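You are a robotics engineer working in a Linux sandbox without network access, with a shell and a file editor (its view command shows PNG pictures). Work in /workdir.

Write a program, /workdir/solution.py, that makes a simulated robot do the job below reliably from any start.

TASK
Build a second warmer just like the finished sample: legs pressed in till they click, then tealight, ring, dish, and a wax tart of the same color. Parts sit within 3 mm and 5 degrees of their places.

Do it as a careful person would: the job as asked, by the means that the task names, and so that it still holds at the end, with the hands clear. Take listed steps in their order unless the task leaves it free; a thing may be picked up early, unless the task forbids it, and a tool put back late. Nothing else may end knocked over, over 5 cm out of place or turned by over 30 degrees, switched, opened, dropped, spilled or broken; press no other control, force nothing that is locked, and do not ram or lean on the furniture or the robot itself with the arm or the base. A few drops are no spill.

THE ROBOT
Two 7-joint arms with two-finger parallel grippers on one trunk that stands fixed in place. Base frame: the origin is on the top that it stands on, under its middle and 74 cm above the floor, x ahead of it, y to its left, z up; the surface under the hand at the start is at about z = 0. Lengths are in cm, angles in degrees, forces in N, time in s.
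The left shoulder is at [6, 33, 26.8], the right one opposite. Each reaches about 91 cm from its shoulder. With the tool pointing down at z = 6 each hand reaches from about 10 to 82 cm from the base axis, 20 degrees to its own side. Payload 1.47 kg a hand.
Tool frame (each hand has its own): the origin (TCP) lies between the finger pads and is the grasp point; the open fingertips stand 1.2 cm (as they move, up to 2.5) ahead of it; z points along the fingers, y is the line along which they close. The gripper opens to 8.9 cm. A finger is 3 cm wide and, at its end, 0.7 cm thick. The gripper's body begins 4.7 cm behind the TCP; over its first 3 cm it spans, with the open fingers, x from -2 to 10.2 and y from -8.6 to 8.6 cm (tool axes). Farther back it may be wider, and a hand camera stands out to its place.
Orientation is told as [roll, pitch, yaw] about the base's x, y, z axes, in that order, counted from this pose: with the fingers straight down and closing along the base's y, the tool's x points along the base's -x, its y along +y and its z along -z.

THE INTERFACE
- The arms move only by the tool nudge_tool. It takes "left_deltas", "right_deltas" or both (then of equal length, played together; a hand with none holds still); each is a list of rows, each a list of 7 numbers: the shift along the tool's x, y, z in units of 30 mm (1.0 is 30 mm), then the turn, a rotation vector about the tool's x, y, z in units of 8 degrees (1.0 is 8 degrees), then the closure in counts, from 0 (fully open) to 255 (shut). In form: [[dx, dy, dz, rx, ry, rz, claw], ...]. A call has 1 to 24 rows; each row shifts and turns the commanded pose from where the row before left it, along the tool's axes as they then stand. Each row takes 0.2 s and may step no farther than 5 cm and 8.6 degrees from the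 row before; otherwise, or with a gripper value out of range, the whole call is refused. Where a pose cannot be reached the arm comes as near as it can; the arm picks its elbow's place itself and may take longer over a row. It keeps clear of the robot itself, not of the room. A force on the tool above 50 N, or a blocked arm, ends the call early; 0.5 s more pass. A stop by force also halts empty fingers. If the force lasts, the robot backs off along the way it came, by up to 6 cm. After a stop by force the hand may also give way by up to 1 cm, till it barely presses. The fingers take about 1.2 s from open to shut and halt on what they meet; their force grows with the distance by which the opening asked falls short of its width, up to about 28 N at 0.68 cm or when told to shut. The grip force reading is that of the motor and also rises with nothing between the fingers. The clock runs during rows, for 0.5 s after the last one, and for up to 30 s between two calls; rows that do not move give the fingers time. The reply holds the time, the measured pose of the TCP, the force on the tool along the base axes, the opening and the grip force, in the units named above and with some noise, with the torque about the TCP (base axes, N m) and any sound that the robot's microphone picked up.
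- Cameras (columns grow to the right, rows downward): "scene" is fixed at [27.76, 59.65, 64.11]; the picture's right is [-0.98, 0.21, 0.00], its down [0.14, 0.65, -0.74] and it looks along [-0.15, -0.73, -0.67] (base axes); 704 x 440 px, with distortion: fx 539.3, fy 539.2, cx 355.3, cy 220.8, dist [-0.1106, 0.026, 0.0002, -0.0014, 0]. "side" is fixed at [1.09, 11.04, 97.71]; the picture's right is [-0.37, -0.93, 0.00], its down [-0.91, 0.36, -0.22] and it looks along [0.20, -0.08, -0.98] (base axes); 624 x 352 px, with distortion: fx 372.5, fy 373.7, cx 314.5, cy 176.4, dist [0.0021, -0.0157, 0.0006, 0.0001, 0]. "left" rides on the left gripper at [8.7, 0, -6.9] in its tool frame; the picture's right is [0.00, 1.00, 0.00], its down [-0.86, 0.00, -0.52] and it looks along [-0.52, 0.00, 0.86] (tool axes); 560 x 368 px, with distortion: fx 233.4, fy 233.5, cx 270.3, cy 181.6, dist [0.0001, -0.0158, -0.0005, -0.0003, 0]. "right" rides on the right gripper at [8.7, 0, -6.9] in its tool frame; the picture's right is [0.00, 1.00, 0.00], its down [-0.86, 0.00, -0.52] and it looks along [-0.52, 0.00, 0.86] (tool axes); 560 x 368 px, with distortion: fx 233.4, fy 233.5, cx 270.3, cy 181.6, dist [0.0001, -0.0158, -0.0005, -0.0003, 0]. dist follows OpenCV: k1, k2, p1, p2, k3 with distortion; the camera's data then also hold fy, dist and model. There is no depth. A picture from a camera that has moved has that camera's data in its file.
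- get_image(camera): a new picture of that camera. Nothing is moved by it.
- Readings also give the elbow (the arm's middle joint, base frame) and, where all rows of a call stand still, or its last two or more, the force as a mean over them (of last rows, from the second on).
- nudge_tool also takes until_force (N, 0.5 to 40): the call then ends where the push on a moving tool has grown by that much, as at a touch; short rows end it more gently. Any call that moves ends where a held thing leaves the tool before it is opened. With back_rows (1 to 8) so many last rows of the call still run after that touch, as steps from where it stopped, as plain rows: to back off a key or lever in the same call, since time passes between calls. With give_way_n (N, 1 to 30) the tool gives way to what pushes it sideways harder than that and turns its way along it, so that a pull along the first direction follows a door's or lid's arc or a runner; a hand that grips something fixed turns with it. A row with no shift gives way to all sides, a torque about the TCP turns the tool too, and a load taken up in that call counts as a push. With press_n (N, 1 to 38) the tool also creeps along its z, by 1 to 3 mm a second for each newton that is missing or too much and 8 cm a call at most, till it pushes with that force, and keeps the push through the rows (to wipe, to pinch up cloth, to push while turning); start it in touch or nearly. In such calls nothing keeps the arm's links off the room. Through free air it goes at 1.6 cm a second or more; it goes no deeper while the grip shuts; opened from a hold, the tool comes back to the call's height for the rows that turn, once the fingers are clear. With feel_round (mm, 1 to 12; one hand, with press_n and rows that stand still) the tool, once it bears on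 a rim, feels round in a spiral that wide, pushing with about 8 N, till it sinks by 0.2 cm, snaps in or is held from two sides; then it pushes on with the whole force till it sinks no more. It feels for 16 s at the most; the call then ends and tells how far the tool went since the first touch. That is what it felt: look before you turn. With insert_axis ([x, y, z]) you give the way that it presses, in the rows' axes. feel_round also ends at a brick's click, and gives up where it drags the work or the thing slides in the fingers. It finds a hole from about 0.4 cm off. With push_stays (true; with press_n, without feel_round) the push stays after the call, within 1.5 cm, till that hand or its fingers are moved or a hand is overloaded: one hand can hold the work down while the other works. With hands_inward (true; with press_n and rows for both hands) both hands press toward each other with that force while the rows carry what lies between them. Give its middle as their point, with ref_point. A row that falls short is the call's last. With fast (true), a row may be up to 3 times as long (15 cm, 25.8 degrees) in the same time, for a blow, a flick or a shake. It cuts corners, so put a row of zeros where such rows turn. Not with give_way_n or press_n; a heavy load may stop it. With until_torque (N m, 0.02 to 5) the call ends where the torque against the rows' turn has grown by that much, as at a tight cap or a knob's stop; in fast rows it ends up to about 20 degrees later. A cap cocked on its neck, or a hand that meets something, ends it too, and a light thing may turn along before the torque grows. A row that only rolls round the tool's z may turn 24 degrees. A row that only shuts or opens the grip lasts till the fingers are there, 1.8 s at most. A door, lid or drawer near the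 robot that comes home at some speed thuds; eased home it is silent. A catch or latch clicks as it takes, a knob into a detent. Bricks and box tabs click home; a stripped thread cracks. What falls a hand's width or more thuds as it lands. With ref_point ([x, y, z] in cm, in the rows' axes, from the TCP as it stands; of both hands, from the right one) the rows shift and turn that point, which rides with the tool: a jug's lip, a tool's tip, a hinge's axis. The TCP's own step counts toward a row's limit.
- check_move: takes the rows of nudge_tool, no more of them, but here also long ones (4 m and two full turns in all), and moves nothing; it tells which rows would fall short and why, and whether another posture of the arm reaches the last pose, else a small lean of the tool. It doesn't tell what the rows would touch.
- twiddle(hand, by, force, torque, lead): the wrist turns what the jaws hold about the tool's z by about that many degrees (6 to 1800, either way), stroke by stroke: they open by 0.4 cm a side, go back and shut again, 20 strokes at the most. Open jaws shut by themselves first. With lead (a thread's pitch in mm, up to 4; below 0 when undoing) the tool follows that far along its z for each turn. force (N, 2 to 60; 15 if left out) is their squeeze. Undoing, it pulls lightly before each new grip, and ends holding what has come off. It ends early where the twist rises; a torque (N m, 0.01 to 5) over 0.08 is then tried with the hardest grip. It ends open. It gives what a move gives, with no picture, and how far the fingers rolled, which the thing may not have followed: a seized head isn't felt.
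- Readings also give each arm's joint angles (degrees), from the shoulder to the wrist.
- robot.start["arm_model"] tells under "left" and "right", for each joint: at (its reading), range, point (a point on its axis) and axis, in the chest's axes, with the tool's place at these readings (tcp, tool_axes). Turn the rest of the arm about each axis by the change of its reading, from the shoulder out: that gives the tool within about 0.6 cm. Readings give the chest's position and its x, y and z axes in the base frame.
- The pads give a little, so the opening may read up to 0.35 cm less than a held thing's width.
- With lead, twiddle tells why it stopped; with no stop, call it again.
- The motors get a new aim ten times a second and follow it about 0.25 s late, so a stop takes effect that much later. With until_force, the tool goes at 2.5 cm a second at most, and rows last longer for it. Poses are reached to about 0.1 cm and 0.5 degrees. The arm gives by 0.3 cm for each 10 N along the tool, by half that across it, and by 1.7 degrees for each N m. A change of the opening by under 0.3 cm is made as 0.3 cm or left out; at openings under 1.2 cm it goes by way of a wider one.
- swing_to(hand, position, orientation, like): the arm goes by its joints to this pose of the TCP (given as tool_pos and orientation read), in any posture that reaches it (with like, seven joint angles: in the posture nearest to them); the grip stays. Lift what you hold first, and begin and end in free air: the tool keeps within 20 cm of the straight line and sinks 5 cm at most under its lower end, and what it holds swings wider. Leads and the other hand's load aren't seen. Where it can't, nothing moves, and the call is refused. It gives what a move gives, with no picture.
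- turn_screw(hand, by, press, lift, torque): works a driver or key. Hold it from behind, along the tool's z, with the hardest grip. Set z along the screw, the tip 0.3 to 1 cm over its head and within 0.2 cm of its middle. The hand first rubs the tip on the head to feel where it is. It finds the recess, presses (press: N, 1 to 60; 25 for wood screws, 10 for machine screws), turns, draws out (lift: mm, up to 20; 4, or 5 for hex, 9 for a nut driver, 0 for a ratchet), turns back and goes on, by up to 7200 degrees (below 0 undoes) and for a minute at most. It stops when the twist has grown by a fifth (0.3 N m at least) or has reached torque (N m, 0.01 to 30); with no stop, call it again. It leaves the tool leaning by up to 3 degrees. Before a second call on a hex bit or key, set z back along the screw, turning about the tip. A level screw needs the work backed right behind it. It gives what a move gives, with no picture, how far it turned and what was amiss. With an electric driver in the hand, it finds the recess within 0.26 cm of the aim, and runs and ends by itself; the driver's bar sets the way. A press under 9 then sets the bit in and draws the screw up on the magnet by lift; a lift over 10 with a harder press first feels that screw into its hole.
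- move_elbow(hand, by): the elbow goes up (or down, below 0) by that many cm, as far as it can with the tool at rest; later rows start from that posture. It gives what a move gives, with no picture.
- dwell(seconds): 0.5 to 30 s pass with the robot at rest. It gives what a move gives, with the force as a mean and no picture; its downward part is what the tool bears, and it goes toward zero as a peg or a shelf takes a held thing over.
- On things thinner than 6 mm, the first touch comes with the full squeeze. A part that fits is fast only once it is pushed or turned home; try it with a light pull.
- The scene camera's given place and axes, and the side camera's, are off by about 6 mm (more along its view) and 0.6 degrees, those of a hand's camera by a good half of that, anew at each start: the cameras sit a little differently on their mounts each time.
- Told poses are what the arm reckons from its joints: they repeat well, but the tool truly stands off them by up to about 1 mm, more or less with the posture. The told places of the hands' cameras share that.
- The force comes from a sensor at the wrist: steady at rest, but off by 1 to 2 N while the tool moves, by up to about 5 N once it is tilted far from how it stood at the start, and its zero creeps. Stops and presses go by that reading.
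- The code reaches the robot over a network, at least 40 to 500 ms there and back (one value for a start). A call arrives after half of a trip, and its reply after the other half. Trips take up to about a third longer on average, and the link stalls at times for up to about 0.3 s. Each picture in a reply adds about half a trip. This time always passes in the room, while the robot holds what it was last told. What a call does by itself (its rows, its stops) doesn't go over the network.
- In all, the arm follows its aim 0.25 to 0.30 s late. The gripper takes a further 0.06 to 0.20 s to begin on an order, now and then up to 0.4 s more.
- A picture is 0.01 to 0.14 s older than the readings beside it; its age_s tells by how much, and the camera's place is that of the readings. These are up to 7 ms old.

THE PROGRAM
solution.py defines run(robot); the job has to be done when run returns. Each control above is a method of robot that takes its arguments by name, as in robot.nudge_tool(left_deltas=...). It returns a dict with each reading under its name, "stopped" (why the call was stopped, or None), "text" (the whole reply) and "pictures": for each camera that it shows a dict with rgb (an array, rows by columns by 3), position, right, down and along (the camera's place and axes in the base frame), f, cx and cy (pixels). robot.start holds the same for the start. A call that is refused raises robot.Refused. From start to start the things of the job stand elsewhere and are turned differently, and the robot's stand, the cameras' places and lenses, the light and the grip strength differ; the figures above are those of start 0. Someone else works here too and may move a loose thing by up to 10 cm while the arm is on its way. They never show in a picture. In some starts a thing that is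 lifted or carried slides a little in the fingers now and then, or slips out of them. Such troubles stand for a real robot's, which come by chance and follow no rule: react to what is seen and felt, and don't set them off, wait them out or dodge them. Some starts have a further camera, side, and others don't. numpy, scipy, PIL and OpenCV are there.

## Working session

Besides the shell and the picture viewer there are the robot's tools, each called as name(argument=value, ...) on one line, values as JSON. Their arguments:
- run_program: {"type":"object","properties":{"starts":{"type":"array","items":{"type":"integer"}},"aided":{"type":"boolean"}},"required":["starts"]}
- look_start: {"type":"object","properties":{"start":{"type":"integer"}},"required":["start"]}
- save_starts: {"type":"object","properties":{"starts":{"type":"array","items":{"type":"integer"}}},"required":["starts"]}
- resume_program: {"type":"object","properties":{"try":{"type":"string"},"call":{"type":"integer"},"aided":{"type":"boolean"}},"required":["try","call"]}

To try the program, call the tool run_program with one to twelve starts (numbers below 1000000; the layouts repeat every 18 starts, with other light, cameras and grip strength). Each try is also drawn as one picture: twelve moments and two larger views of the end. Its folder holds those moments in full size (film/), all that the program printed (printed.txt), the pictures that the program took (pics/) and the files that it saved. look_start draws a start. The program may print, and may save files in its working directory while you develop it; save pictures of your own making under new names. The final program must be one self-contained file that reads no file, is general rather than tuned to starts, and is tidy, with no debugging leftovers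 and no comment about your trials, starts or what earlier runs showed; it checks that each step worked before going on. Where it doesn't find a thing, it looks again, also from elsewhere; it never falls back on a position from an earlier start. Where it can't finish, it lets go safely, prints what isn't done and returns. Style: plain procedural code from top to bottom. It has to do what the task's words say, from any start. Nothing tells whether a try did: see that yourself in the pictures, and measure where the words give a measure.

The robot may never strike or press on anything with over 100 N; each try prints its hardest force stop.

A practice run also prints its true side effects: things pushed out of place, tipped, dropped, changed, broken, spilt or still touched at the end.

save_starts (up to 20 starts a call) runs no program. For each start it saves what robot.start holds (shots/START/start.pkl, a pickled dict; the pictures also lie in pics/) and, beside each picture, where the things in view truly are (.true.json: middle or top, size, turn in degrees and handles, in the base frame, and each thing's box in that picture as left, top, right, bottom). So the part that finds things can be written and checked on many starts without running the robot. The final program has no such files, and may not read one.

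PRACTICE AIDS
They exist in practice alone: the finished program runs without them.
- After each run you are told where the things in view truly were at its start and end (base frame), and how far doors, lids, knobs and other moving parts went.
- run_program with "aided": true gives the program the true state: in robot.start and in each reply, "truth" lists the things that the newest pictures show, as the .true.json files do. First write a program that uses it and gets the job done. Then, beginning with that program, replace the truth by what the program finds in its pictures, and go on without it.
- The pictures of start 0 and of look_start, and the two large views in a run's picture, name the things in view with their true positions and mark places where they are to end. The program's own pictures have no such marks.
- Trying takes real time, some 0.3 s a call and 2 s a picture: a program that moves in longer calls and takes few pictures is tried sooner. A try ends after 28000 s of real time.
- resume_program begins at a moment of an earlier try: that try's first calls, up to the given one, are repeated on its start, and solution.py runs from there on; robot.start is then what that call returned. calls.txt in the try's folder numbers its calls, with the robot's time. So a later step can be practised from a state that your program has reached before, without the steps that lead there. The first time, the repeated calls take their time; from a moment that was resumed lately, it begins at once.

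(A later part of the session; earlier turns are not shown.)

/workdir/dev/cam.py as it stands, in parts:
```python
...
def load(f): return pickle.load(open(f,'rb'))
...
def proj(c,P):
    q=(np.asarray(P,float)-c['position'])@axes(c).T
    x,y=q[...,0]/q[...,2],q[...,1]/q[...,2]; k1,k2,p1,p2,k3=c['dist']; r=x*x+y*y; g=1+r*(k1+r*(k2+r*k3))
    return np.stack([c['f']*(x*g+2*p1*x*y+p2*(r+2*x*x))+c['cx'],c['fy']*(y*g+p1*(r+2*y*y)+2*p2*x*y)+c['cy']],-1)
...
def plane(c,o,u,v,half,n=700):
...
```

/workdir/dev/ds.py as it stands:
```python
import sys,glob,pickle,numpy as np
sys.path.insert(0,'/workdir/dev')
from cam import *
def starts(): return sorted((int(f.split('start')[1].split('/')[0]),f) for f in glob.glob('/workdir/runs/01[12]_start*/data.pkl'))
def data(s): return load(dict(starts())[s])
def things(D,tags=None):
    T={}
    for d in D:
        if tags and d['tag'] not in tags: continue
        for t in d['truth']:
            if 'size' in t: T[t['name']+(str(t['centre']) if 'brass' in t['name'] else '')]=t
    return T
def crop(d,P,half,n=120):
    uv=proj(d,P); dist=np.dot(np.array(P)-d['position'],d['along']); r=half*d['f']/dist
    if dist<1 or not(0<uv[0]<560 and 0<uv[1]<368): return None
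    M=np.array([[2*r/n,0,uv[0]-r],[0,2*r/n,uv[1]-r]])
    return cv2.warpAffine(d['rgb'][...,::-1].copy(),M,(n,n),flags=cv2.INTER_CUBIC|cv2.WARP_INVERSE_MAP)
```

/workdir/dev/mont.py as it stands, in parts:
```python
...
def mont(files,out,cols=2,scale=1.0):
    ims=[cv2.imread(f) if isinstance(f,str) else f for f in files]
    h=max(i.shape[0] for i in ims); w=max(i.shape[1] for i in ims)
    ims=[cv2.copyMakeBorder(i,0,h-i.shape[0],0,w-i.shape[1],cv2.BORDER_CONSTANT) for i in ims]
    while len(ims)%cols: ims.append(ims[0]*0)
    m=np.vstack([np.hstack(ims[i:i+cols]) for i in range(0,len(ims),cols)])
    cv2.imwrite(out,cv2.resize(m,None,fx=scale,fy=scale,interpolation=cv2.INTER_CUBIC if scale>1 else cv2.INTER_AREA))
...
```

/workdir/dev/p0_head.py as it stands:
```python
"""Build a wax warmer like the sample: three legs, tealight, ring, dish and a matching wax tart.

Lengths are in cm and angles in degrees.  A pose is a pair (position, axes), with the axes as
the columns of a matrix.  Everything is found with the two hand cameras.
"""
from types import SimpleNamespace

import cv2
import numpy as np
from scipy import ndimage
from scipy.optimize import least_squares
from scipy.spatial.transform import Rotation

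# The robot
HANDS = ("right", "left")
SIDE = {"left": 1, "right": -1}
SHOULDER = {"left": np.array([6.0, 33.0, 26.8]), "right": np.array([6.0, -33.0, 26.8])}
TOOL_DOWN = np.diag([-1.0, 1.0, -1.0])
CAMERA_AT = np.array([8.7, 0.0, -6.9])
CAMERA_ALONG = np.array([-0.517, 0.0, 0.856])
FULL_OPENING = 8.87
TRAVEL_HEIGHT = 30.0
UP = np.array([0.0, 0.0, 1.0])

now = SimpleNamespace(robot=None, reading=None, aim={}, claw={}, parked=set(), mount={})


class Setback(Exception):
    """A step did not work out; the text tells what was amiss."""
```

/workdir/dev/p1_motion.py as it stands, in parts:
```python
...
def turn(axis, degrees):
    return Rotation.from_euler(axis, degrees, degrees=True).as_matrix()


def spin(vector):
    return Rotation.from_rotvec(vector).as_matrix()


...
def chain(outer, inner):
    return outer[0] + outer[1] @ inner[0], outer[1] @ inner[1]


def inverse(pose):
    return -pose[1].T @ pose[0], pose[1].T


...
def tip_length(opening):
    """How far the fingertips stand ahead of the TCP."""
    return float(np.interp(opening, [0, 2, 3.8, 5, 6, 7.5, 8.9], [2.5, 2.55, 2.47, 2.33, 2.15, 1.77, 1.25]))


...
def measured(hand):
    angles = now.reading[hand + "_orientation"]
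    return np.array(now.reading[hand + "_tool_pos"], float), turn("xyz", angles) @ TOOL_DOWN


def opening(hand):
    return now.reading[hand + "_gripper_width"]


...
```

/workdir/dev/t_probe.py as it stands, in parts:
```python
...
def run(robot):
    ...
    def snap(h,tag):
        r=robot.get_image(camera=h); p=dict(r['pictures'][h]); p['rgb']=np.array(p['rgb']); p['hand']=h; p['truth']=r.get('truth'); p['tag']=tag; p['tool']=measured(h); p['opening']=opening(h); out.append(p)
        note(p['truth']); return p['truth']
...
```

```bash
cd /workdir; cat > /tmp/a.py <<'E'
import sys; sys.path.insert(0,'dev')
from ds import *
import collections
S=collections.defaultdict(list); rng=np.random.default_rng(0)
for s,f in starts():
    D=load(f); 
    for d in D:
        if d['tag']!='survey': continue
        L=np.log(cv2.GaussianBlur(d['rgb'].astype(np.float32),(0,0),0.8)+6)
        F=np.dstack([L.mean(2),L[...,2]-L[...,0],(L[...,0]+L[...,2])/2-L[...,1]])
        g=np.mgrid[8:60:1.,-65:45:1.].reshape(2,-1).T; uv=proj(d,np.c_[g,0*g[:,0]]).round().astype(int)
        ok=(uv[:,0]>0)&(uv[:,0]<560)&(uv[:,1]>0)&(uv[:,1]<220); v=F[uv[ok,1],uv[ok,0]]
        ref=np.median(v,0); S['ref'].append(ref); 
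        def add(n,P):
            u=proj(d,P).round().astype(int)
            if 10<u[0]<550 and 10<u[1]<220: S[n].append(F[u[1],u[0]]-ref)
        for t in d['truth']:
            if 'size' not in t: continue
            c=np.array(t['centre']); n=t['name']; top=t['foot_top_z'][1]; a=np.radians(t['yaw']+30); e=np.array([np.cos(a),np.sin(a)])
            if n=='warmer base': add(n,[*(c[:2]+3.8*e),2.4]); 
            if n=='warmer ring': add(n,[*(c[:2]+3.5*e),top])
            if n=='warmer dish': add(n,[*(c[:2]+1.5*e),2]); add('table by dish',[*(c[:2]+4.5*e),0])
            if n=='tall tealight': add(n,[*(c[:2]+0.7*e),1.6]); add('table by tealight',[*(c[:2]+3.5*e),0])
            if 'tart' in n: add(n,[*c[:2],1.7])
            if n=='brass leg': add(n,[*c[:2],5])
            if n=='sample warmer': add('sample tart',[*c[:2],15]); add('sample ring',[*(c[:2]+3.8*e),14.4])
            if n=='leg block': a=np.radians(t['yaw']); add(n,[*(c[:2]+1.8*np.array([-np.sin(a),np.cos(a)])),2])
np.set_printoptions(precision=2,suppress=True,linewidth=150)
for n,v in S.items():
    v=np.array(v); print(f'{n:18}',len(v),*[np.percentile(v[:,k],[2,15,50,85,98]) for k in range(3)])
E
python3 /tmp/a.py
```

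```text
ref                128 [4.19 4.85 4.96 5.1  5.23] [-0.38 -0.34 -0.28 -0.24  0.38] [-0.25 -0.05 -0.05 -0.04 -0.02]
warmer base        60 [-0.65 -0.47 -0.31 -0.24 -0.21] [0.21 0.24 0.25 0.27 0.28] [0.02 0.02 0.03 0.04 0.05]
tall tealight      53 [0.12 0.26 0.41 0.54 0.59] [0.11 0.14 0.15 0.24 0.29] [0.01 0.02 0.02 0.03 0.04]
table by tealight  56 [-0.37 -0.26 -0.03  0.12  0.44] [-0.11 -0.08 -0.03  0.03  0.22] [-0.03 -0.02 -0.01  0.01  0.03]
warmer ring        59 [-1.11 -0.88 -0.7  -0.32  0.04] [-0.03  0.14  0.19  0.21  0.22] [0.   0.03 0.04 0.05 0.06]
warmer dish        47 [-0.02  0.11  0.19  0.27  0.32] [-0.03  0.14  0.16  0.18  0.2 ] [-0.01  0.02  0.03  0.03  0.04]
table by dish      50 [-0.54 -0.29 -0.11  0.02  0.28] [-0.15 -0.07 -0.03  0.12  0.19] [-0.03 -0.02 -0.01  0.02  0.03]
pink wax tart      55 [0.05 0.19 0.33 0.42 0.47] [-0.08 -0.07 -0.03  0.05  0.17] [0.05 0.15 0.2  0.22 0.22]
brass leg          183 [-0.55 -0.41 -0.18  0.02  0.23] [-0.96 -0.74 -0.36 -0.18  0.03] [-0.29 -0.22 -0.09 -0.04  0.01]
green wax tart     40 [-0.11 -0.09 -0.04  0.02  0.09] [0.09 0.09 0.1  0.13 0.15] [-0.21 -0.21 -0.19 -0.17 -0.15]
sample ring        25 [-0.7  -0.45 -0.32 -0.21 -0.08] [0.03 0.15 0.2  0.2  0.21] [0.   0.03 0.04 0.04 0.05]
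leg block          40 [0.15 0.27 0.38 0.46 0.53] [0.09 0.15 0.16 0.18 0.25] [0.   0.02 0.03 0.03 0.04]
sample tart        24 [0.04 0.19 0.38 0.42 0.47] [-0.08 -0.05 -0.    0.08  0.22] [0.06 0.14 0.17 0.21 0.22]
```

```bash
cd /workdir; cat > /tmp/a.py <<'E'
import sys; sys.path.insert(0,'dev')
from ds import *
D=load(f'runs/014_start5/data.pkl')
ims=[d['rgb'][60:,110:430,::-1].copy() for d in D if d['tag'].split(':')[0] in ('over',)]
D=load(f'runs/014_start9/data.pkl')
ims+=[d['rgb'][60:,110:430,::-1].copy() for d in D if d['tag'] in ('over:pink wax tart',)]
ims+=[d['rgb'][60:,110:430,::-1].copy() for d in D if d['tag'] in ('pre:brass leg',)][:1]
mont(ims,'/tmp/c.png',3,1.7)
E
python3 /tmp/a.py; ls runs/004_start0/*.pkl runs/005_start0/*.pkl runs/006_start0/*.pkl runs/009_start0/*.pkl | xargs -n1 basename | tr '\n' ' '
```

```text
b_at.pkl b_held.pkl b_held2.pkl b_over.pkl b_over2.pkl b_pre.pkl b_scene.pkl b_side.pkl b_side2.pkl b_side3.pkl b_side4.pkl b_side5.pkl c_legs.pkl c_scene.pkl c_side.pkl c_side2.pkl d_at.pkl d_done.pkl d_held.pkl d_low.pkl d_low2.pkl d_over.pkl d_pre.pkl d_scene.pkl f_done.pkl f_held.pkl f_on.pkl f_over.pkl f_pre.pkl g_done.pkl g_held.pkl g_on.pkl g_over.pkl g_pre.pkl h_done.pkl h_held.pkl h_on.pkl h_over.pkl h_pre.pkl 
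```

View /tmp/c.png

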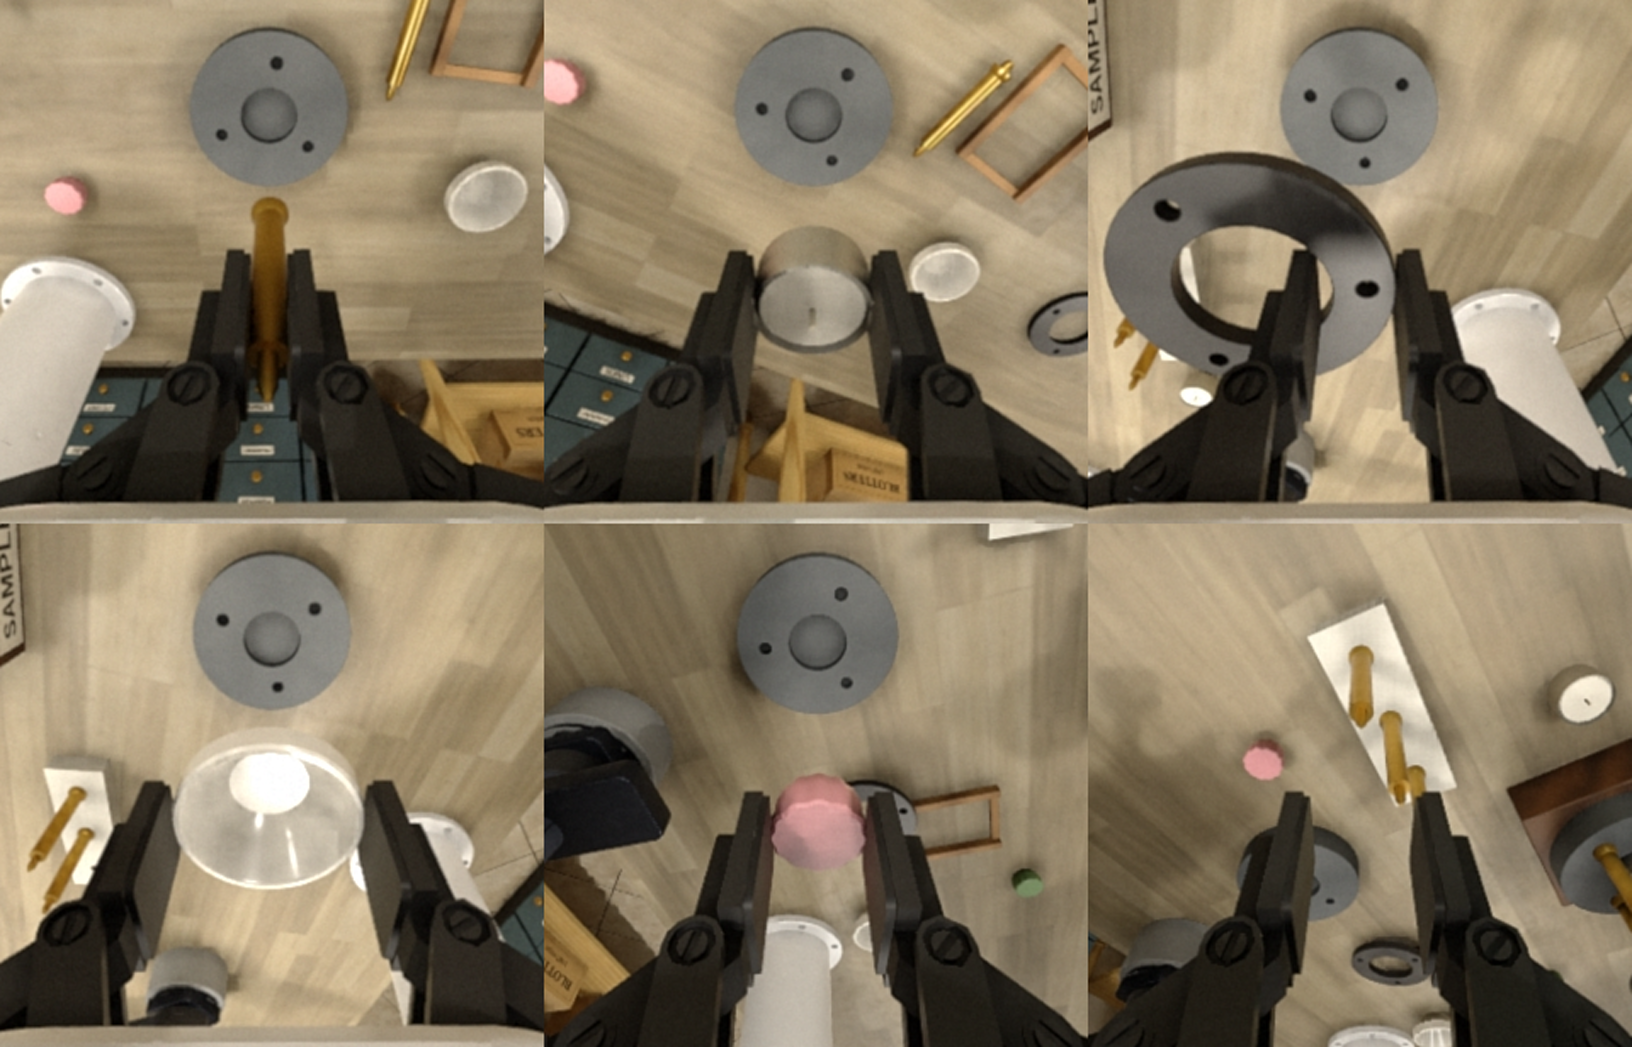

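```bash
cd /workdir; cat > /tmp/a.py <<'E'
import sys; sys.path.insert(0,'dev')
from ds import *
ims=[]
for f in ('004_start0/b_side','004_start0/b_side2','004_start0/b_side4','005_start0/c_side','005_start0/c_side2'):
    r=load(f'runs/{f}.pkl'); p=r['pic']; 
    ims.append(np.array(p['rgb'])[...,::-1].copy()); print(f,np.round(p['position'],1),np.round(p['along'],2),[t['centre'] for t in r['truth'] if 'brass' in t['name']])
mont(ims,'/tmp/c.png',3,1)
E
python3 /tmp/a.py
```

```text
004_start0/b_side [25.2 19.4 19.4] [ 0.14 -0.82 -0.56] [[42.2, 18.4, 5.9], [40.2, 13.8, 5.9], [28.5, -0.2, 9.0]]
004_start0/b_side2 [25.1 19.4 19.4] [ 0.14 -0.82 -0.56] [[42.2, 18.4, 5.9], [40.2, 13.8, 5.9], [28.4, -0.3, 7.5]]
004_start0/b_side4 [25.1 19.4 19.4] [ 0.14 -0.82 -0.56] [[42.2, 18.4, 5.9], [40.2, 13.8, 5.9], [28.7, -0.3, 6.2]]
005_start0/c_side [25.2 36.  31.5] [-0.   -1.   -0.07] [[22.8, -3.1, 6.3], [23.0, 3.2, 6.3], [28.3, -0.2, 6.3]]
005_start0/c_side2 [25.2 36.  31.5] [-0.   -1.   -0.07] [[22.8, -3.1, 6.3], [23.0, 3.2, 6.3], [28.3, -0.2, 6.3]]
```

View /tmp/c.png

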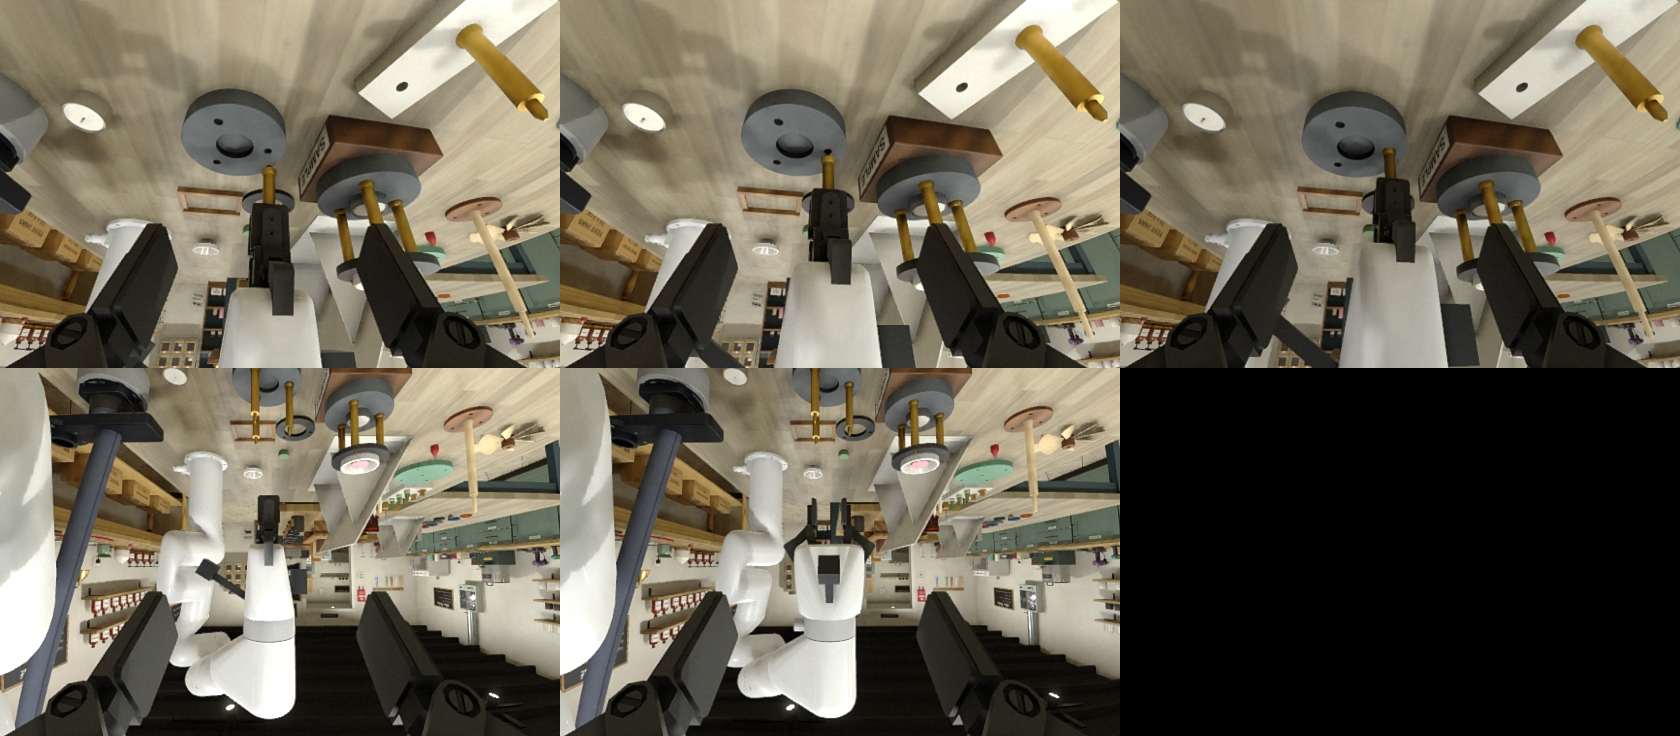

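```bash
cd /workdir; cat > /tmp/a.py <<'E'
import sys; sys.path.insert(0,'dev')
from ds import *
ims=[]
D=load(f'runs/014_start5/data.pkl')
best=[]
for d in D:
    for t in d['truth']:
        if 'brass' in t['name'] and t['centre'][2]<1:
            uv=proj(d,t['centre']); best.append((np.linalg.norm(d['position']-np.array(t['centre'])),uv,d,t))
best.sort(key=lambda b:b[0])
for b in best[:5]: print(b[0],b[1],b[2]['tag'],b[3])
for b in best[:3]: ims.append(plane(b[2],b[3]['centre'],[1,0,0],[0,1,0],6,560))
r=load('runs/004_start0/b_side.pkl'); p=r['pic']; p['rgb']=np.array(p['rgb'])
c=np.array([40.2,13.8,6.3]); v=c-p['position']; v[2]=0; v/=np.linalg.norm(v)
ims.append(plane(p,c,np.cross(v,[0,0,1]),[0,0,-1],6,560))
D=data(2)
for d in [d for d in D if d['tag']=='dish'][1:]+[d for d in D if d['tag']=='tart'][1:]:
    t=things([d])['warmer dish' if d['tag']=='dish' else 'pink wax tart']; ims.append(crop(d,t['centre'],4,560))
mont(ims,'/tmp/c.png',3,1)
E
python3 /tmp/a.py
```

```text
21.56078616377427 [ 74.08785559 267.05038496] grip:warmer dish {'name': 'brass leg', 'centre': [44.6, -35.7, 0.7], 'size': [1.6, 1.6, 9.2], 'yaw': 131.0, 'tilt': 92, 'foot_top_z': [-0.4, 1.9]}
27.784740416278858 [141.39482833 188.19728213] pre:warmer dish {'name': 'brass leg', 'centre': [44.6, -35.7, 0.7], 'size': [1.6, 1.6, 9.2], 'yaw': 131.0, 'tilt': 92, 'foot_top_z': [-0.4, 1.9]}
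27.825587145647074 [141.23907115 188.06896143] back:warmer dish {'name': 'brass leg', 'centre': [44.6, -35.7, 0.7], 'size': [1.6, 1.6, 9.2], 'yaw': 131.0, 'tilt': 92, 'foot_top_z': [-0.4, 1.9]}
27.90080464789501 [142.08783987 187.54993446] lift:warmer dish {'name': 'brass leg', 'centre': [44.6, -35.7, 0.7], 'size': [1.6, 1.6, 9.2], 'yaw': 131.0, 'tilt': 92, 'foot_top_z': [-0.4, 1.9]}
28.390031701285576 [245.13218034  22.79044898] over:warmer ring {'name': 'brass leg', 'centre': [44.6, -35.7, 0.7], 'size': [1.6, 1.6, 9.2], 'yaw': 131.0, 'tilt': 92, 'foot_top_z': [-0.4, 1.9]}
```

View /tmp/c.png

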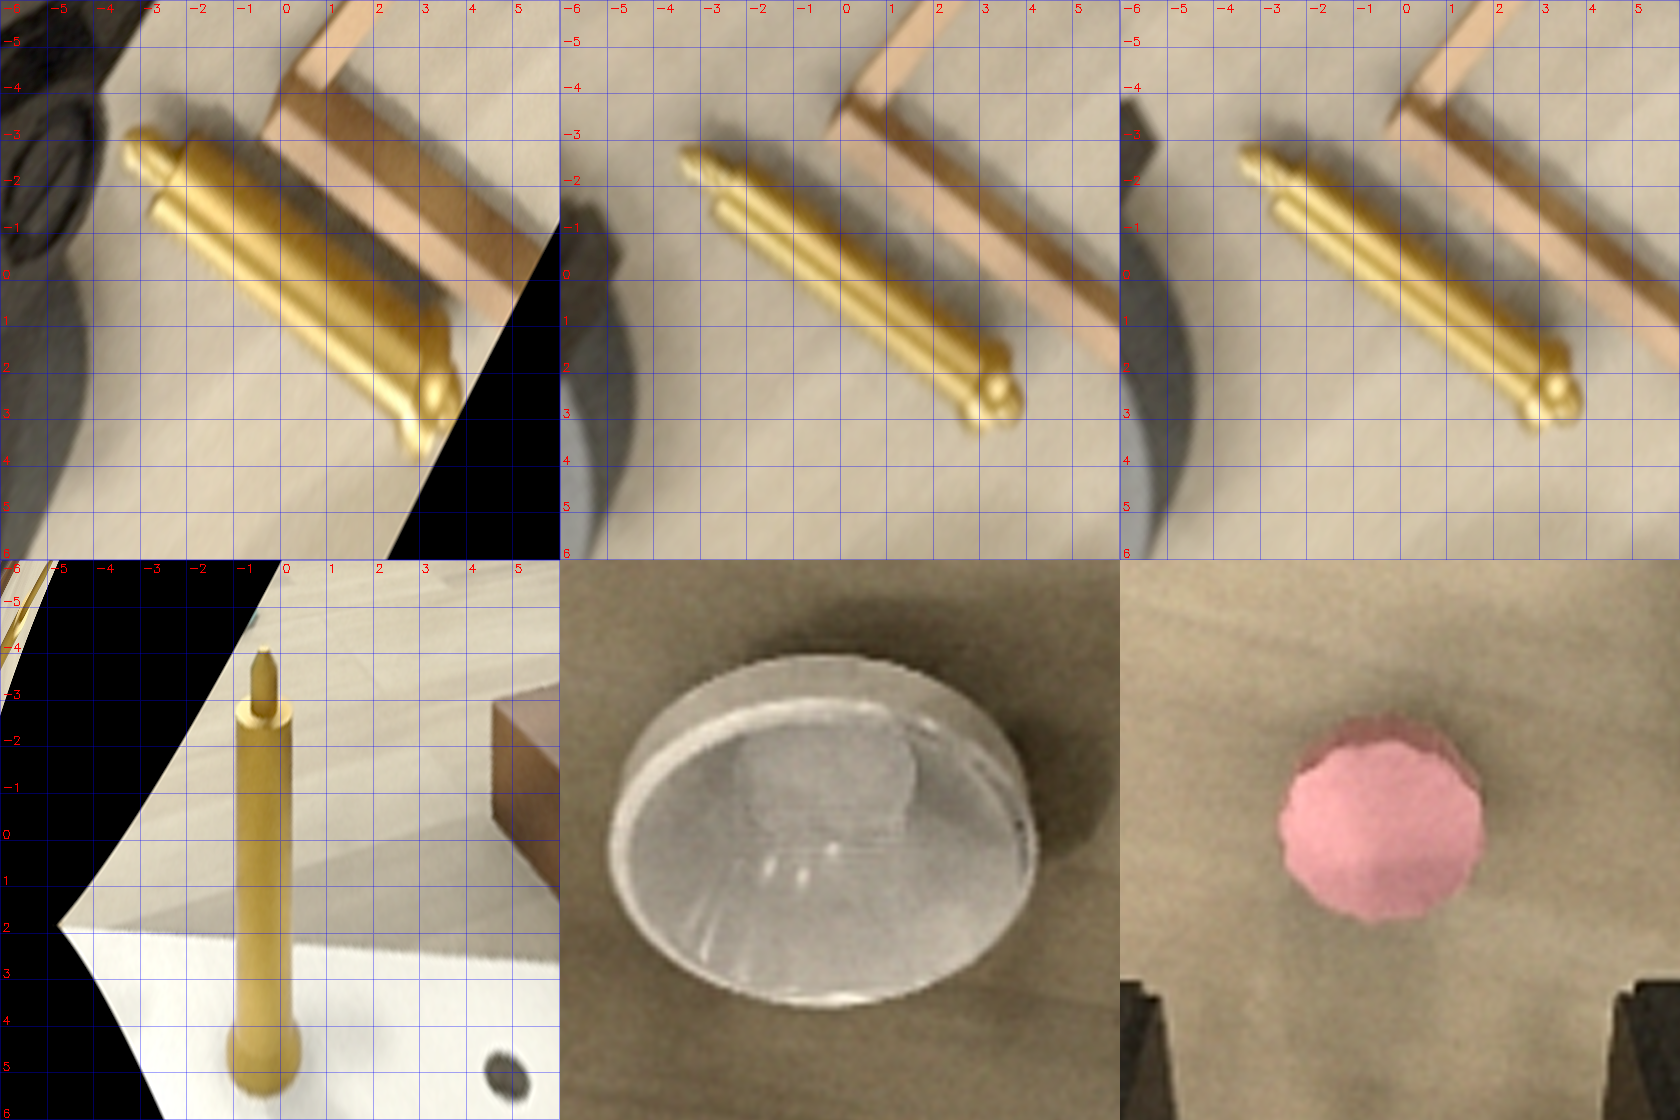

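```bash
cd /workdir; cat > dev/p2_see.py <<'E'


# ---------------------------------------------------------------- pictures

def take_picture(hand):
    shot = now.robot.get_image(camera=hand)["pictures"][hand]
    return develop(hand, shot, measured(hand), opening(hand))


def develop(hand, shot, tool, width):
    """Tell a picture's colors relative to the table's wood, and mask the hand's own fingers."""
    rgb = cv2.GaussianBlur(np.asarray(shot["rgb"], np.float32), (0, 0), 0.7) + 2
    axes = np.array([shot["right"], shot["down"], shot["along"]], float).T
    picture = SimpleNamespace(
        hand=hand, tool=tool, told=(np.array(shot["position"], float), axes),
        focal=np.array([shot["f"], shot.get("fy", shot["f"])]), middle=np.array([shot["cx"], shot["cy"]]),
        lens=shot.get("dist", [0] * 5), clear=np.ones(rgb.shape[:2], np.float32))
    half, tip = width / 2, tip_length(width)
    finger = [(half - 0.1, tip), (half + 0.8, tip), (half + 1.6, tip - 2), (half - 0.1, -2.2), (half + 2.2, -2.2)]
    link = [(half + 0.4, -0.8), (half + 2.4, -0.8), (min(half + 5.5, 9), -4.7), (0.6, -4.7)]
    for side in (-1, 1):
        for section in (finger, link):
            cover(picture, place(tool, [(x, side * y, z) for x in (-1.8, 1.8) for y, z in section]))
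    cover(picture, place(tool, [(x, y, -4.5) for x in (-2, 3.1) for y in (-7, 7)]))
    red, green, blue = np.moveaxis(rgb, 2, 0)
    wood = (picture.clear > 0) & (np.abs(blue / red - 0.74) < 0.16) & (np.abs((red + blue) / green - 1.9) < 0.14)
    wood = wood if wood.sum() > 2000 else picture.clear > 0
    level = np.median(green[wood])
    red, green, blue = (color / np.median(color[wood] / green[wood]) / level for color in (red, green, blue))
    picture.light, picture.blue, picture.rose = (red + green + blue) / 3, blue - red, red + blue - 2 * green
    return picture


def camera_pose(picture, mount=None):
    mount = now.mount[picture.hand] if mount is None else mount
    return chain(picture.told, (mount[:3], spin(mount[3:])))


def project(picture, points, mount=None):
    """Pixels at which the points are seen; points beside or behind the lens land far outside."""
    position, axes = camera_pose(picture, mount)
    local = (points - position) @ axes
    x, y = (np.clip(local[..., k] / np.maximum(local[..., 2], 0.01), -2, 2) for k in (0, 1))
    k1, k2, p1, p2, k3 = picture.lens
    square = np.minimum(x * x + y * y, 3)
    radial = 1 + square * (k1 + square * (k2 + square * k3))
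    bent = (x * radial + 2 * p1 * x * y + p2 * (square + 2 * x * x),
            y * radial + 2 * p2 * x * y + p1 * (square + 2 * y * y))
    return np.stack(bent, -1) * picture.focal + picture.middle


def cover(picture, points):
    hull = cv2.convexHull(np.round(project(picture, points)).astype(np.int32))
    cv2.fillConvexPoly(picture.clear, hull, 0)


def pick(image, pixels):
    """The image's values at these pixels, 0 outside."""
    grid = pixels.reshape(len(pixels), -1, 2).astype(np.float32)
    return cv2.remap(image, grid, None, cv2.INTER_LINEAR).reshape(pixels.shape[:-1])


def ramp(values, low, high):
    return np.clip((values - low) / (high - low), 0, 1)


def channel(picture, name):
    """An image of the picture by name; the kinds of surface are told from 0 to 1."""
    if not hasattr(picture, name):
        setattr(picture, name, np.float32(surface(picture, name)))
    return getattr(picture, name)


def surface(picture, name):
    blue, rose = picture.blue / (picture.light + 0.03), picture.rose / (picture.light + 0.03)
    if name == "tint":
        return (picture.blue * now.wax[0] + picture.rose * now.wax[1]) / np.hypot(*now.wax)
    if name == "wax":
        return ramp(np.hypot(blue - now.wax[0], rose - now.wax[1]) / np.hypot(*now.wax), 0.8, 0.4)
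    if name == "vivid":
        grey = np.clip(blue, -0.05, 0.3)
        return ramp(np.hypot(blue - grey, rose - 0.25 * grey), 0.1, 0.22)
    if name == "brass":
        return ramp(-blue, 0.15, 0.35) * ramp(-rose, 0.03, 0.1)
    if name == "grey":
        return ramp(blue, 0.04, 0.12) * (1 - channel(picture, "vivid"))
    if name == "wood":
        return ramp(np.hypot(blue + 0.02, rose), 0.16, 0.09) * ramp(blue, 0.11, 0.06) * ramp(picture.light, 0.15, 0.3)
    wood = channel(picture, "wood") + 1e-3
    around = cv2.blur(picture.light * wood, (61, 61)) / cv2.blur(wood, (61, 61))
    if name == "dark":
        return np.maximum(channel(picture, "grey"), ramp(picture.light / around, 0.5, 0.3)) * ramp(picture.light / around, 1.1, 0.9)
    return channel(picture, "grey") * ramp(picture.light / around, 0.95, 1.15)


# ---------------------------------------------------------------- searching from afar

def disc(inner, outer):
    reach = int(outer / CELL) + 1
    radius = CELL * np.hypot(*np.mgrid[-reach:reach + 1, -reach:reach + 1])
    kernel = ramp(radius, outer + CELL / 2, outer - CELL / 2) * ramp(radius, inner - CELL / 2, inner + CELL / 2)
    return np.float32(kernel / kernel.sum())


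def grid_around(middle, reach):
    xs, ys = (np.arange(max(low, centre - reach), min(high, centre + reach), CELL)
              for centre, (low, high) in zip(middle, WORK_AREA))
    return np.stack(np.meshgrid(xs, ys, [0.0], indexing="ij"), -1)[:, :, 0]


def likeness(picture, zones, grid):
    """How well each place of the grid shows these zones, and how much the picture's say counts there."""
    score, say = 1.0, 1.0
    for height in {zone[0] for zone in zones}:
        pixels = project(picture, grid + height * UP)
        clear = pick(picture.clear, pixels)
        for _, inner, outer, name, low, high in (zone for zone in zones if zone[0] == height):
            kernel = disc(inner or -1, outer)
            seen = cv2.filter2D(clear, -1, kernel)
            share = cv2.filter2D(pick(channel(picture, name), pixels) * clear, -1, kernel) / (seen + 1e-3)
            score, say = score * ramp(share, low, high), np.minimum(say, ramp(seen, 0.5, 0.9))
    sight = camera_pose(picture)[0] - grid
    return score, say * (sight[..., 2] / np.linalg.norm(sight, axis=-1)) ** 4


def spot(look, pictures, middle=(35, 0), reach=100):
    """Places on the table where the pictures show this look, as (score, position), best first."""
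    grid = grid_around(middle, reach)
    if min(grid.shape[:2]) < 3:
        return []
    scores, says = np.array([likeness(picture, LOOKS[look], grid) for picture in pictures]).swapaxes(0, 1)
    if len(pictures) > 1:
        scores = ndimage.maximum_filter(scores, (1, 3, 3))
    score = ndimage.gaussian_filter((scores * says).sum(0) / (says.sum(0) + 0.15), 1.0)
    peaks = np.argwhere((score == ndimage.maximum_filter(score, 9)) & (score > 0.08))
    return sorted(((score[i, j], grid[i, j]) for i, j in peaks), key=lambda peak: -peak[0])


# ---------------------------------------------------------------- measuring from near

def circle(radius, height):
    angles = np.linspace(0, 2 * np.pi, 60, endpoint=False)
    return np.stack([radius * np.cos(angles), radius * np.sin(angles), np.full(60, height)], 1)


def outline(picture, pose, points):
    """Points along the outline of a convex body as the picture sees it: in the body's frame,
    as pixels, and the outward normals there."""
    pixels = project(picture, place(pose, points))
    order = cv2.convexHull(np.float32(pixels), returnPoints=False)[:, 0]
    order = np.r_[order, order[0]]
    sides = np.diff(pixels[order], axis=0)
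    way = np.r_[0, np.cumsum(np.linalg.norm(sides, axis=1) + 1e-6)]
    count = int(np.clip(way[-1] / 2.5, 8, 160))
    along = np.interp((np.arange(count) + 0.5) / count * way[-1], way, np.arange(len(way)))
    index, share = along.astype(int), (along % 1)[:, None]
    marks = points[order[index]] * (1 - share) + points[order[index + 1]] * share
    normals = sides[index] @ [[0, -1], [1, 0]] / np.diff(way)[index, None]
    return marks, project(picture, place(pose, marks)), normals


def visible_marks(picture, edges, pose):
    """For each edge, the marks on it that the picture can see.  Later solids hide earlier edges."""
    eye = place(inverse(pose), camera_pose(picture)[0])
    found, solids = [], []
    for edge in edges[::-1]:
        circles = [circle(*level) + edge.at for level in edge.profile]
        pieces = [outline(picture, pose, np.vstack(circles[k:k + 2])) for k in range(max(len(circles) - 1, 1))]
        marks, pixels, normals = (np.vstack(column) for column in zip(*pieces))
        facing = ((marks - edge.at) * (eye - marks))[:, :2].sum(1)
        keep = (pick(picture.clear, pixels + 2 * normals) > 0.99) & (facing * edge.side >= 0)
        for margin, bodies in ((-0.3, pieces if len(pieces) > 1 else []), (2.0, solids)):
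            for _, border, outward in bodies:
                keep &= (pixels @ outward.T - (border * outward).sum(1)).max(1) > margin
        solids += pieces if edge.solid else []
        if keep.any() and edge.weight:
            found.append(SimpleNamespace(picture=picture, edge=edge, marks=marks[keep], pixels=pixels[keep],
                                         normals=normals[keep]))
    return found


def contrast(run, offsets):
    """How sharply the run's channel steps the right way at its marks, moved by each of the offsets."""
    image, pixels = channel(run.picture, run.edge.channel), run.pixels[:, None] + offsets
    across = 0.75 * run.normals[:, None]
    return run.edge.sign * (pick(image, pixels - across) - pick(image, pixels + across))


def pull_in(runs, reach):
    """The shift in the picture that lays the marks best on its edges, and how well they lie then."""
    shifts = np.mgrid[-reach:reach + 1, -reach:reach + 1].reshape(2, -1).T
    weight = sum(run.edge.weight * len(run.marks) for run in runs) + 10
    score = sum(run.edge.weight * np.tanh(contrast(run, shifts) / 0.07).sum(0) for run in runs) / weight
    score = score - 0.1 * (shifts ** 2).sum(1) / reach ** 2
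    return np.max(score), shifts[np.argmax(score)]


def trace(run, shift, reach):
    """Find the true edge next to each mark of the run."""
    steps = np.arange(-reach, reach + 0.1, 0.5)
    strength = contrast(run, shift + steps[:, None] * run.normals[:, None])
    best = np.clip(np.argmax(strength * np.exp(-0.5 * (steps / reach) ** 2), 1), 1, len(steps) - 2)
    before, peak, after = (strength[np.arange(len(best)), best + k] for k in (-1, 0, 1))
    way = steps[best] + 0.5 * np.clip(0.5 * (after - before) / np.maximum(2 * peak - before - after, 1e-6), -1, 1)
    run.found = run.pixels + shift + way[:, None] * run.normals
    run.trust = ramp(peak, 0.015, 0.06) * (np.abs(way) < reach - 0.5)


def fit(edges, pictures, guesses, spread, reach=10, calibrate=False):
    """Lay a body's edges on the pictures, beginning from the best of the guessed poses.

    spread tells how far the pose may be off: three shifts along the base axes and three turns.
    With calibrate, the mount of the pictures' camera is fitted too.  Gives the pose and the
    share of its edges that were found there."""
    scores = [pull_in(visible_marks(pictures[-1], edges, guess), reach)[0] for guess in guesses]
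    guess, hand = guesses[int(np.argmax(scores))], pictures[0].hand
    scale = np.r_[spread[:3], np.radians(spread[3:]), calibrate * MOUNT_SPREAD, np.full(len(edges), 0.4)]
    values = np.zeros(len(scale))

    def pose_at(values):
        change = values[:6] * scale[:6]
        return guess[0] + change[:3], spin(change[3:]) @ guess[1]

    def misses(values):
        pose, change = pose_at(values), values * scale
        mount = change[6:12] if calibrate else None
        return np.concatenate([((project(run.picture, place(pose, run.marks), mount) - run.found) * run.normals).sum(1)
                               + change[12 + edges.index(run.edge)] for run in runs])

    for window in (4, 3, 2, 2):
        runs = []
        for picture in pictures:
            seen = visible_marks(picture, edges, pose_at(values))
            shift = pull_in(seen, reach)[1] if window == 4 else np.zeros(2)
            for run in seen:
                trace(run, shift, window)
            runs += seen
        if not runs:
            return guess, 0.0
        trust = np.concatenate([run.trust * run.edge.weight for run in runs])
        free = np.flatnonzero(scale)
        miss = misses(values)
        slopes = np.stack([(misses(values + 1e-3 * np.eye(len(scale))[k]) - miss) / 1e-3 for k in free], 1)
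        step = np.zeros(len(free))
        for slack in (100, 2, 1, 0.6, 0.4, 0.4):
            weight = trust / (1 + ((miss + slopes @ step) / slack) ** 2)
            step = -np.linalg.solve(slopes.T * weight @ slopes + np.eye(len(free)), slopes.T * weight @ miss + values[free])
        values[free] += step
        if calibrate:
            now.mount[hand] = values[6:12] * scale[6:12]
    full = sum(run.edge.weight * len(run.marks) for run in runs) + 10
    return pose_at(values), float(trust @ (np.abs(misses(values)) < 0.9) / full)
E
python3 - <<'E'
s=open('/workdir/dev/p0_head.py').read()
s=s.replace('''from types import SimpleNamespace
''','''from collections import namedtuple
from types import SimpleNamespace
''').replace("from scipy.optimize import least_squares\n","")
s=s.replace('''UP = np.array([0.0, 0.0, 1.0])

now = SimpleNamespace(robot=None, reading=None, aim={}, claw={}, parked=set(), mount={})
''','''MOUNT_SPREAD = np.array([0.4, 0.4, 0.4, 0.007, 0.007, 0.007])
UP = np.array([0.0, 0.0, 1.0])
WORK_AREA = ((-2, 78), (-82, 70))
CELL = 0.3

# How things look from afar.  Each zone is a ring round the thing's axis: its height, inner and
# outer radius, a kind of surface, and the shares of that surface that count as wrong and as right.
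LOOKS = {
    "sample": [(15, 0, 1.1, "vivid", 0.2, 0.8), (15, 3.3, 4.2, "grey", 0.2, 0.7), (15, 2.2, 3.0, "light", 0.2, 0.5)],
    "base": [(2.4, 0, 5.2, "dark", 0.4, 0.9), (2.4, 6.2, 7.5, "dark", 0.8, 0.25)],
    "ring": [(1.2, 2.8, 4.2, "dark", 0.3, 0.85), (1.2, 0, 1.9, "dark", 0.8, 0.25), (1.2, 5.0, 6.0, "dark", 0.8, 0.25)],
    "dish": [(2.4, 0, 1.9, "white", 0.1, 0.6), (2.4, 2.1, 2.9, "white", 0.2, 0.8), (2.4, 3.6, 4.6, "white", 0.5, 0.1)],
    "tealight": [(1.6, 0, 1.5, "white", 0.3, 0.9), (1.6, 2.1, 3.0, "white", 0.5, 0.1)],
    "tart": [(1.5, 0, 1.2, "wax", 0.2, 0.9), (1.5, 2.2, 3.0, "wax", 0.5, 0.1)],
    "leg": [(3.5, 0, 0.5, "brass", 0.05, 0.5), (6, 0, 0.5, "brass", 0.05, 0.5), (8.5, 0, 0.5, "brass", 0.05, 0.5),
            (2, 1.2, 2.3, "white", 0.1, 0.4)],
}

# How things look from near.  An edge is the outline of a profile of (radius, height) turned round
# an upright axis.  Inside it the channel is higher (sign 1) or lower (sign -1) than outside.
Edge = namedtuple("Edge", "profile channel sign side at weight solid", defaults=(0, (0, 0, 0), 1.0, False))
NEAR, FAR = 1, -1
HOLES = [(3.6, 0.0, 0.0), (-1.8, 3.118, 0.0), (-1.8, -3.118, 0.0)]
LEG_PROFILE = ((0.8, 0.7), (0.8, 0.9), (0.6, 1.3), (0.6, 7.9), (0.3, 7.9), (0.3, 8.7), (0.1, 9.2))
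EDGES = {
    "base": [Edge(((5.5, 2.4),), "blue", 1, FAR), Edge(((5.5, 2.4),), "light", 1, NEAR),
             Edge(((1.98, 2.4),), "light", -1, FAR, weight=0.5)]
            + [Edge(((0.41, 2.4),), "light", -1, at=hole, weight=3.0) for hole in HOLES],
    "leg": [Edge(LEG_PROFILE, "blue", -1, solid=True)],
    "tealight": [Edge(((1.78, 1.55),), "light", 1)],
    "ring": [Edge(((2.5, 0.8),), "light", 1, NEAR), Edge(((2.5, 0.0),), "light", 1, FAR)]
            + [Edge(((0.35, 0.8),), "light", -1, at=hole, weight=2.0) for hole in HOLES]
            + [Edge(((4.5, 0.0), (4.5, 0.8)), "light", -1)],
    "dish": [Edge(((2.8, 2.6),), "light", -1), Edge(((3.0, 2.6),), "light", 1)],
    "tart": [Edge(((1.25, 0.0), (1.46, 1.7)), "tint", 1)],
}

now = SimpleNamespace(robot=None, reading=None, aim={}, claw={}, parked=set(), mount={}, wax=None)
''')
open('/workdir/dev/p0_head.py','w').write(s)
s=open('/workdir/dev/p1_motion.py').read()
s=s.replace('''def inverse(pose):''','''def place(pose, points):
    return pose[0] + np.asarray(points, float) @ pose[1].T


def inverse(pose):''')
open('/workdir/dev/p1_motion.py','w').write(s)
E
cat > dev/lab.py <<'E'
import sys,os; sys.path.insert(0,'/workdir/dev')
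from ds import *
exec(compile(''.join(open(f'/workdir/dev/{n}.py').read() for n in ('p0_head','p1_motion','p2_see','p3_plan','p4_job') if os.path.exists(f'/workdir/dev/{n}.py')),'sol','exec'))
np.set_printoptions(precision=2,suppress=True,linewidth=170)
NAME={'base':'warmer base','ring':'warmer ring','dish':'warmer dish','tealight':'tall tealight','tart':'pink wax tart','sample':'sample warmer'}
def reset():
    for h in HANDS: now.mount[h]=np.zeros(6)
    now.wax=np.array([-0.03,0.38])
def dv(d):
    p=develop(d['hand'],d,d['tool'],d['opening']); p.rgb=d['rgb']; p.raw=d; return p
def tpose(t):
    return np.array([*t['centre'][:2],t['centre'][2]-t['size'][2]/2]),turn('z',t['yaw']+90)
def overlay(p,edges,pose,n=400,pad=1.3):
    runs=visible_marks(p,edges,pose)
    if not runs: return np.zeros((n,n,3),np.uint8)
    px=np.vstack([r.pixels for r in runs]); c=(px.min(0)+px.max(0))/2; r=(px.max(0)-px.min(0)).max()/2*pad+3; k=n/2/r
    M=np.array([[1/k,0,c[0]-r],[0,1/k,c[1]-r]]); im=cv2.warpAffine(p.rgb[...,::-1].copy(),M,(n,n),flags=cv2.INTER_CUBIC|cv2.WARP_INVERSE_MAP)
    for run in runs:
        trace(run,np.zeros(2),2)
        for q,f,t in zip(run.pixels,run.found,run.trust):
            cv2.circle(im,tuple(np.round((q-c+r)*k*4).astype(int)),5,(0,255,0),-1,cv2.LINE_AA,2)
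            if t>0.3: cv2.circle(im,tuple(np.round((f-c+r)*k*4).astype(int)),4,(0,0,255),-1,cv2.LINE_AA,2)
    return im
reset()
E
cat > /tmp/a.py <<'E'
exec(open('dev/lab.py').read())
D=data(17); ims=[]
for d in (D[0],data(4)[18]):
    p=dv(d); im=d['rgb'][...,::-1].copy(); im[p.clear==0]//=2; im[p.clear==0,2]+=100; ims.append(im)
    g=lambda *n:(np.dstack([channel(p,k) for k in n])*255).astype(np.uint8)
    ims+= [g('dark','wood','white'),g('vivid','brass','wax')]
mont(ims,'/tmp/c.png',3,1)
E
python3 /tmp/a.py
```

```text
(no output)
```

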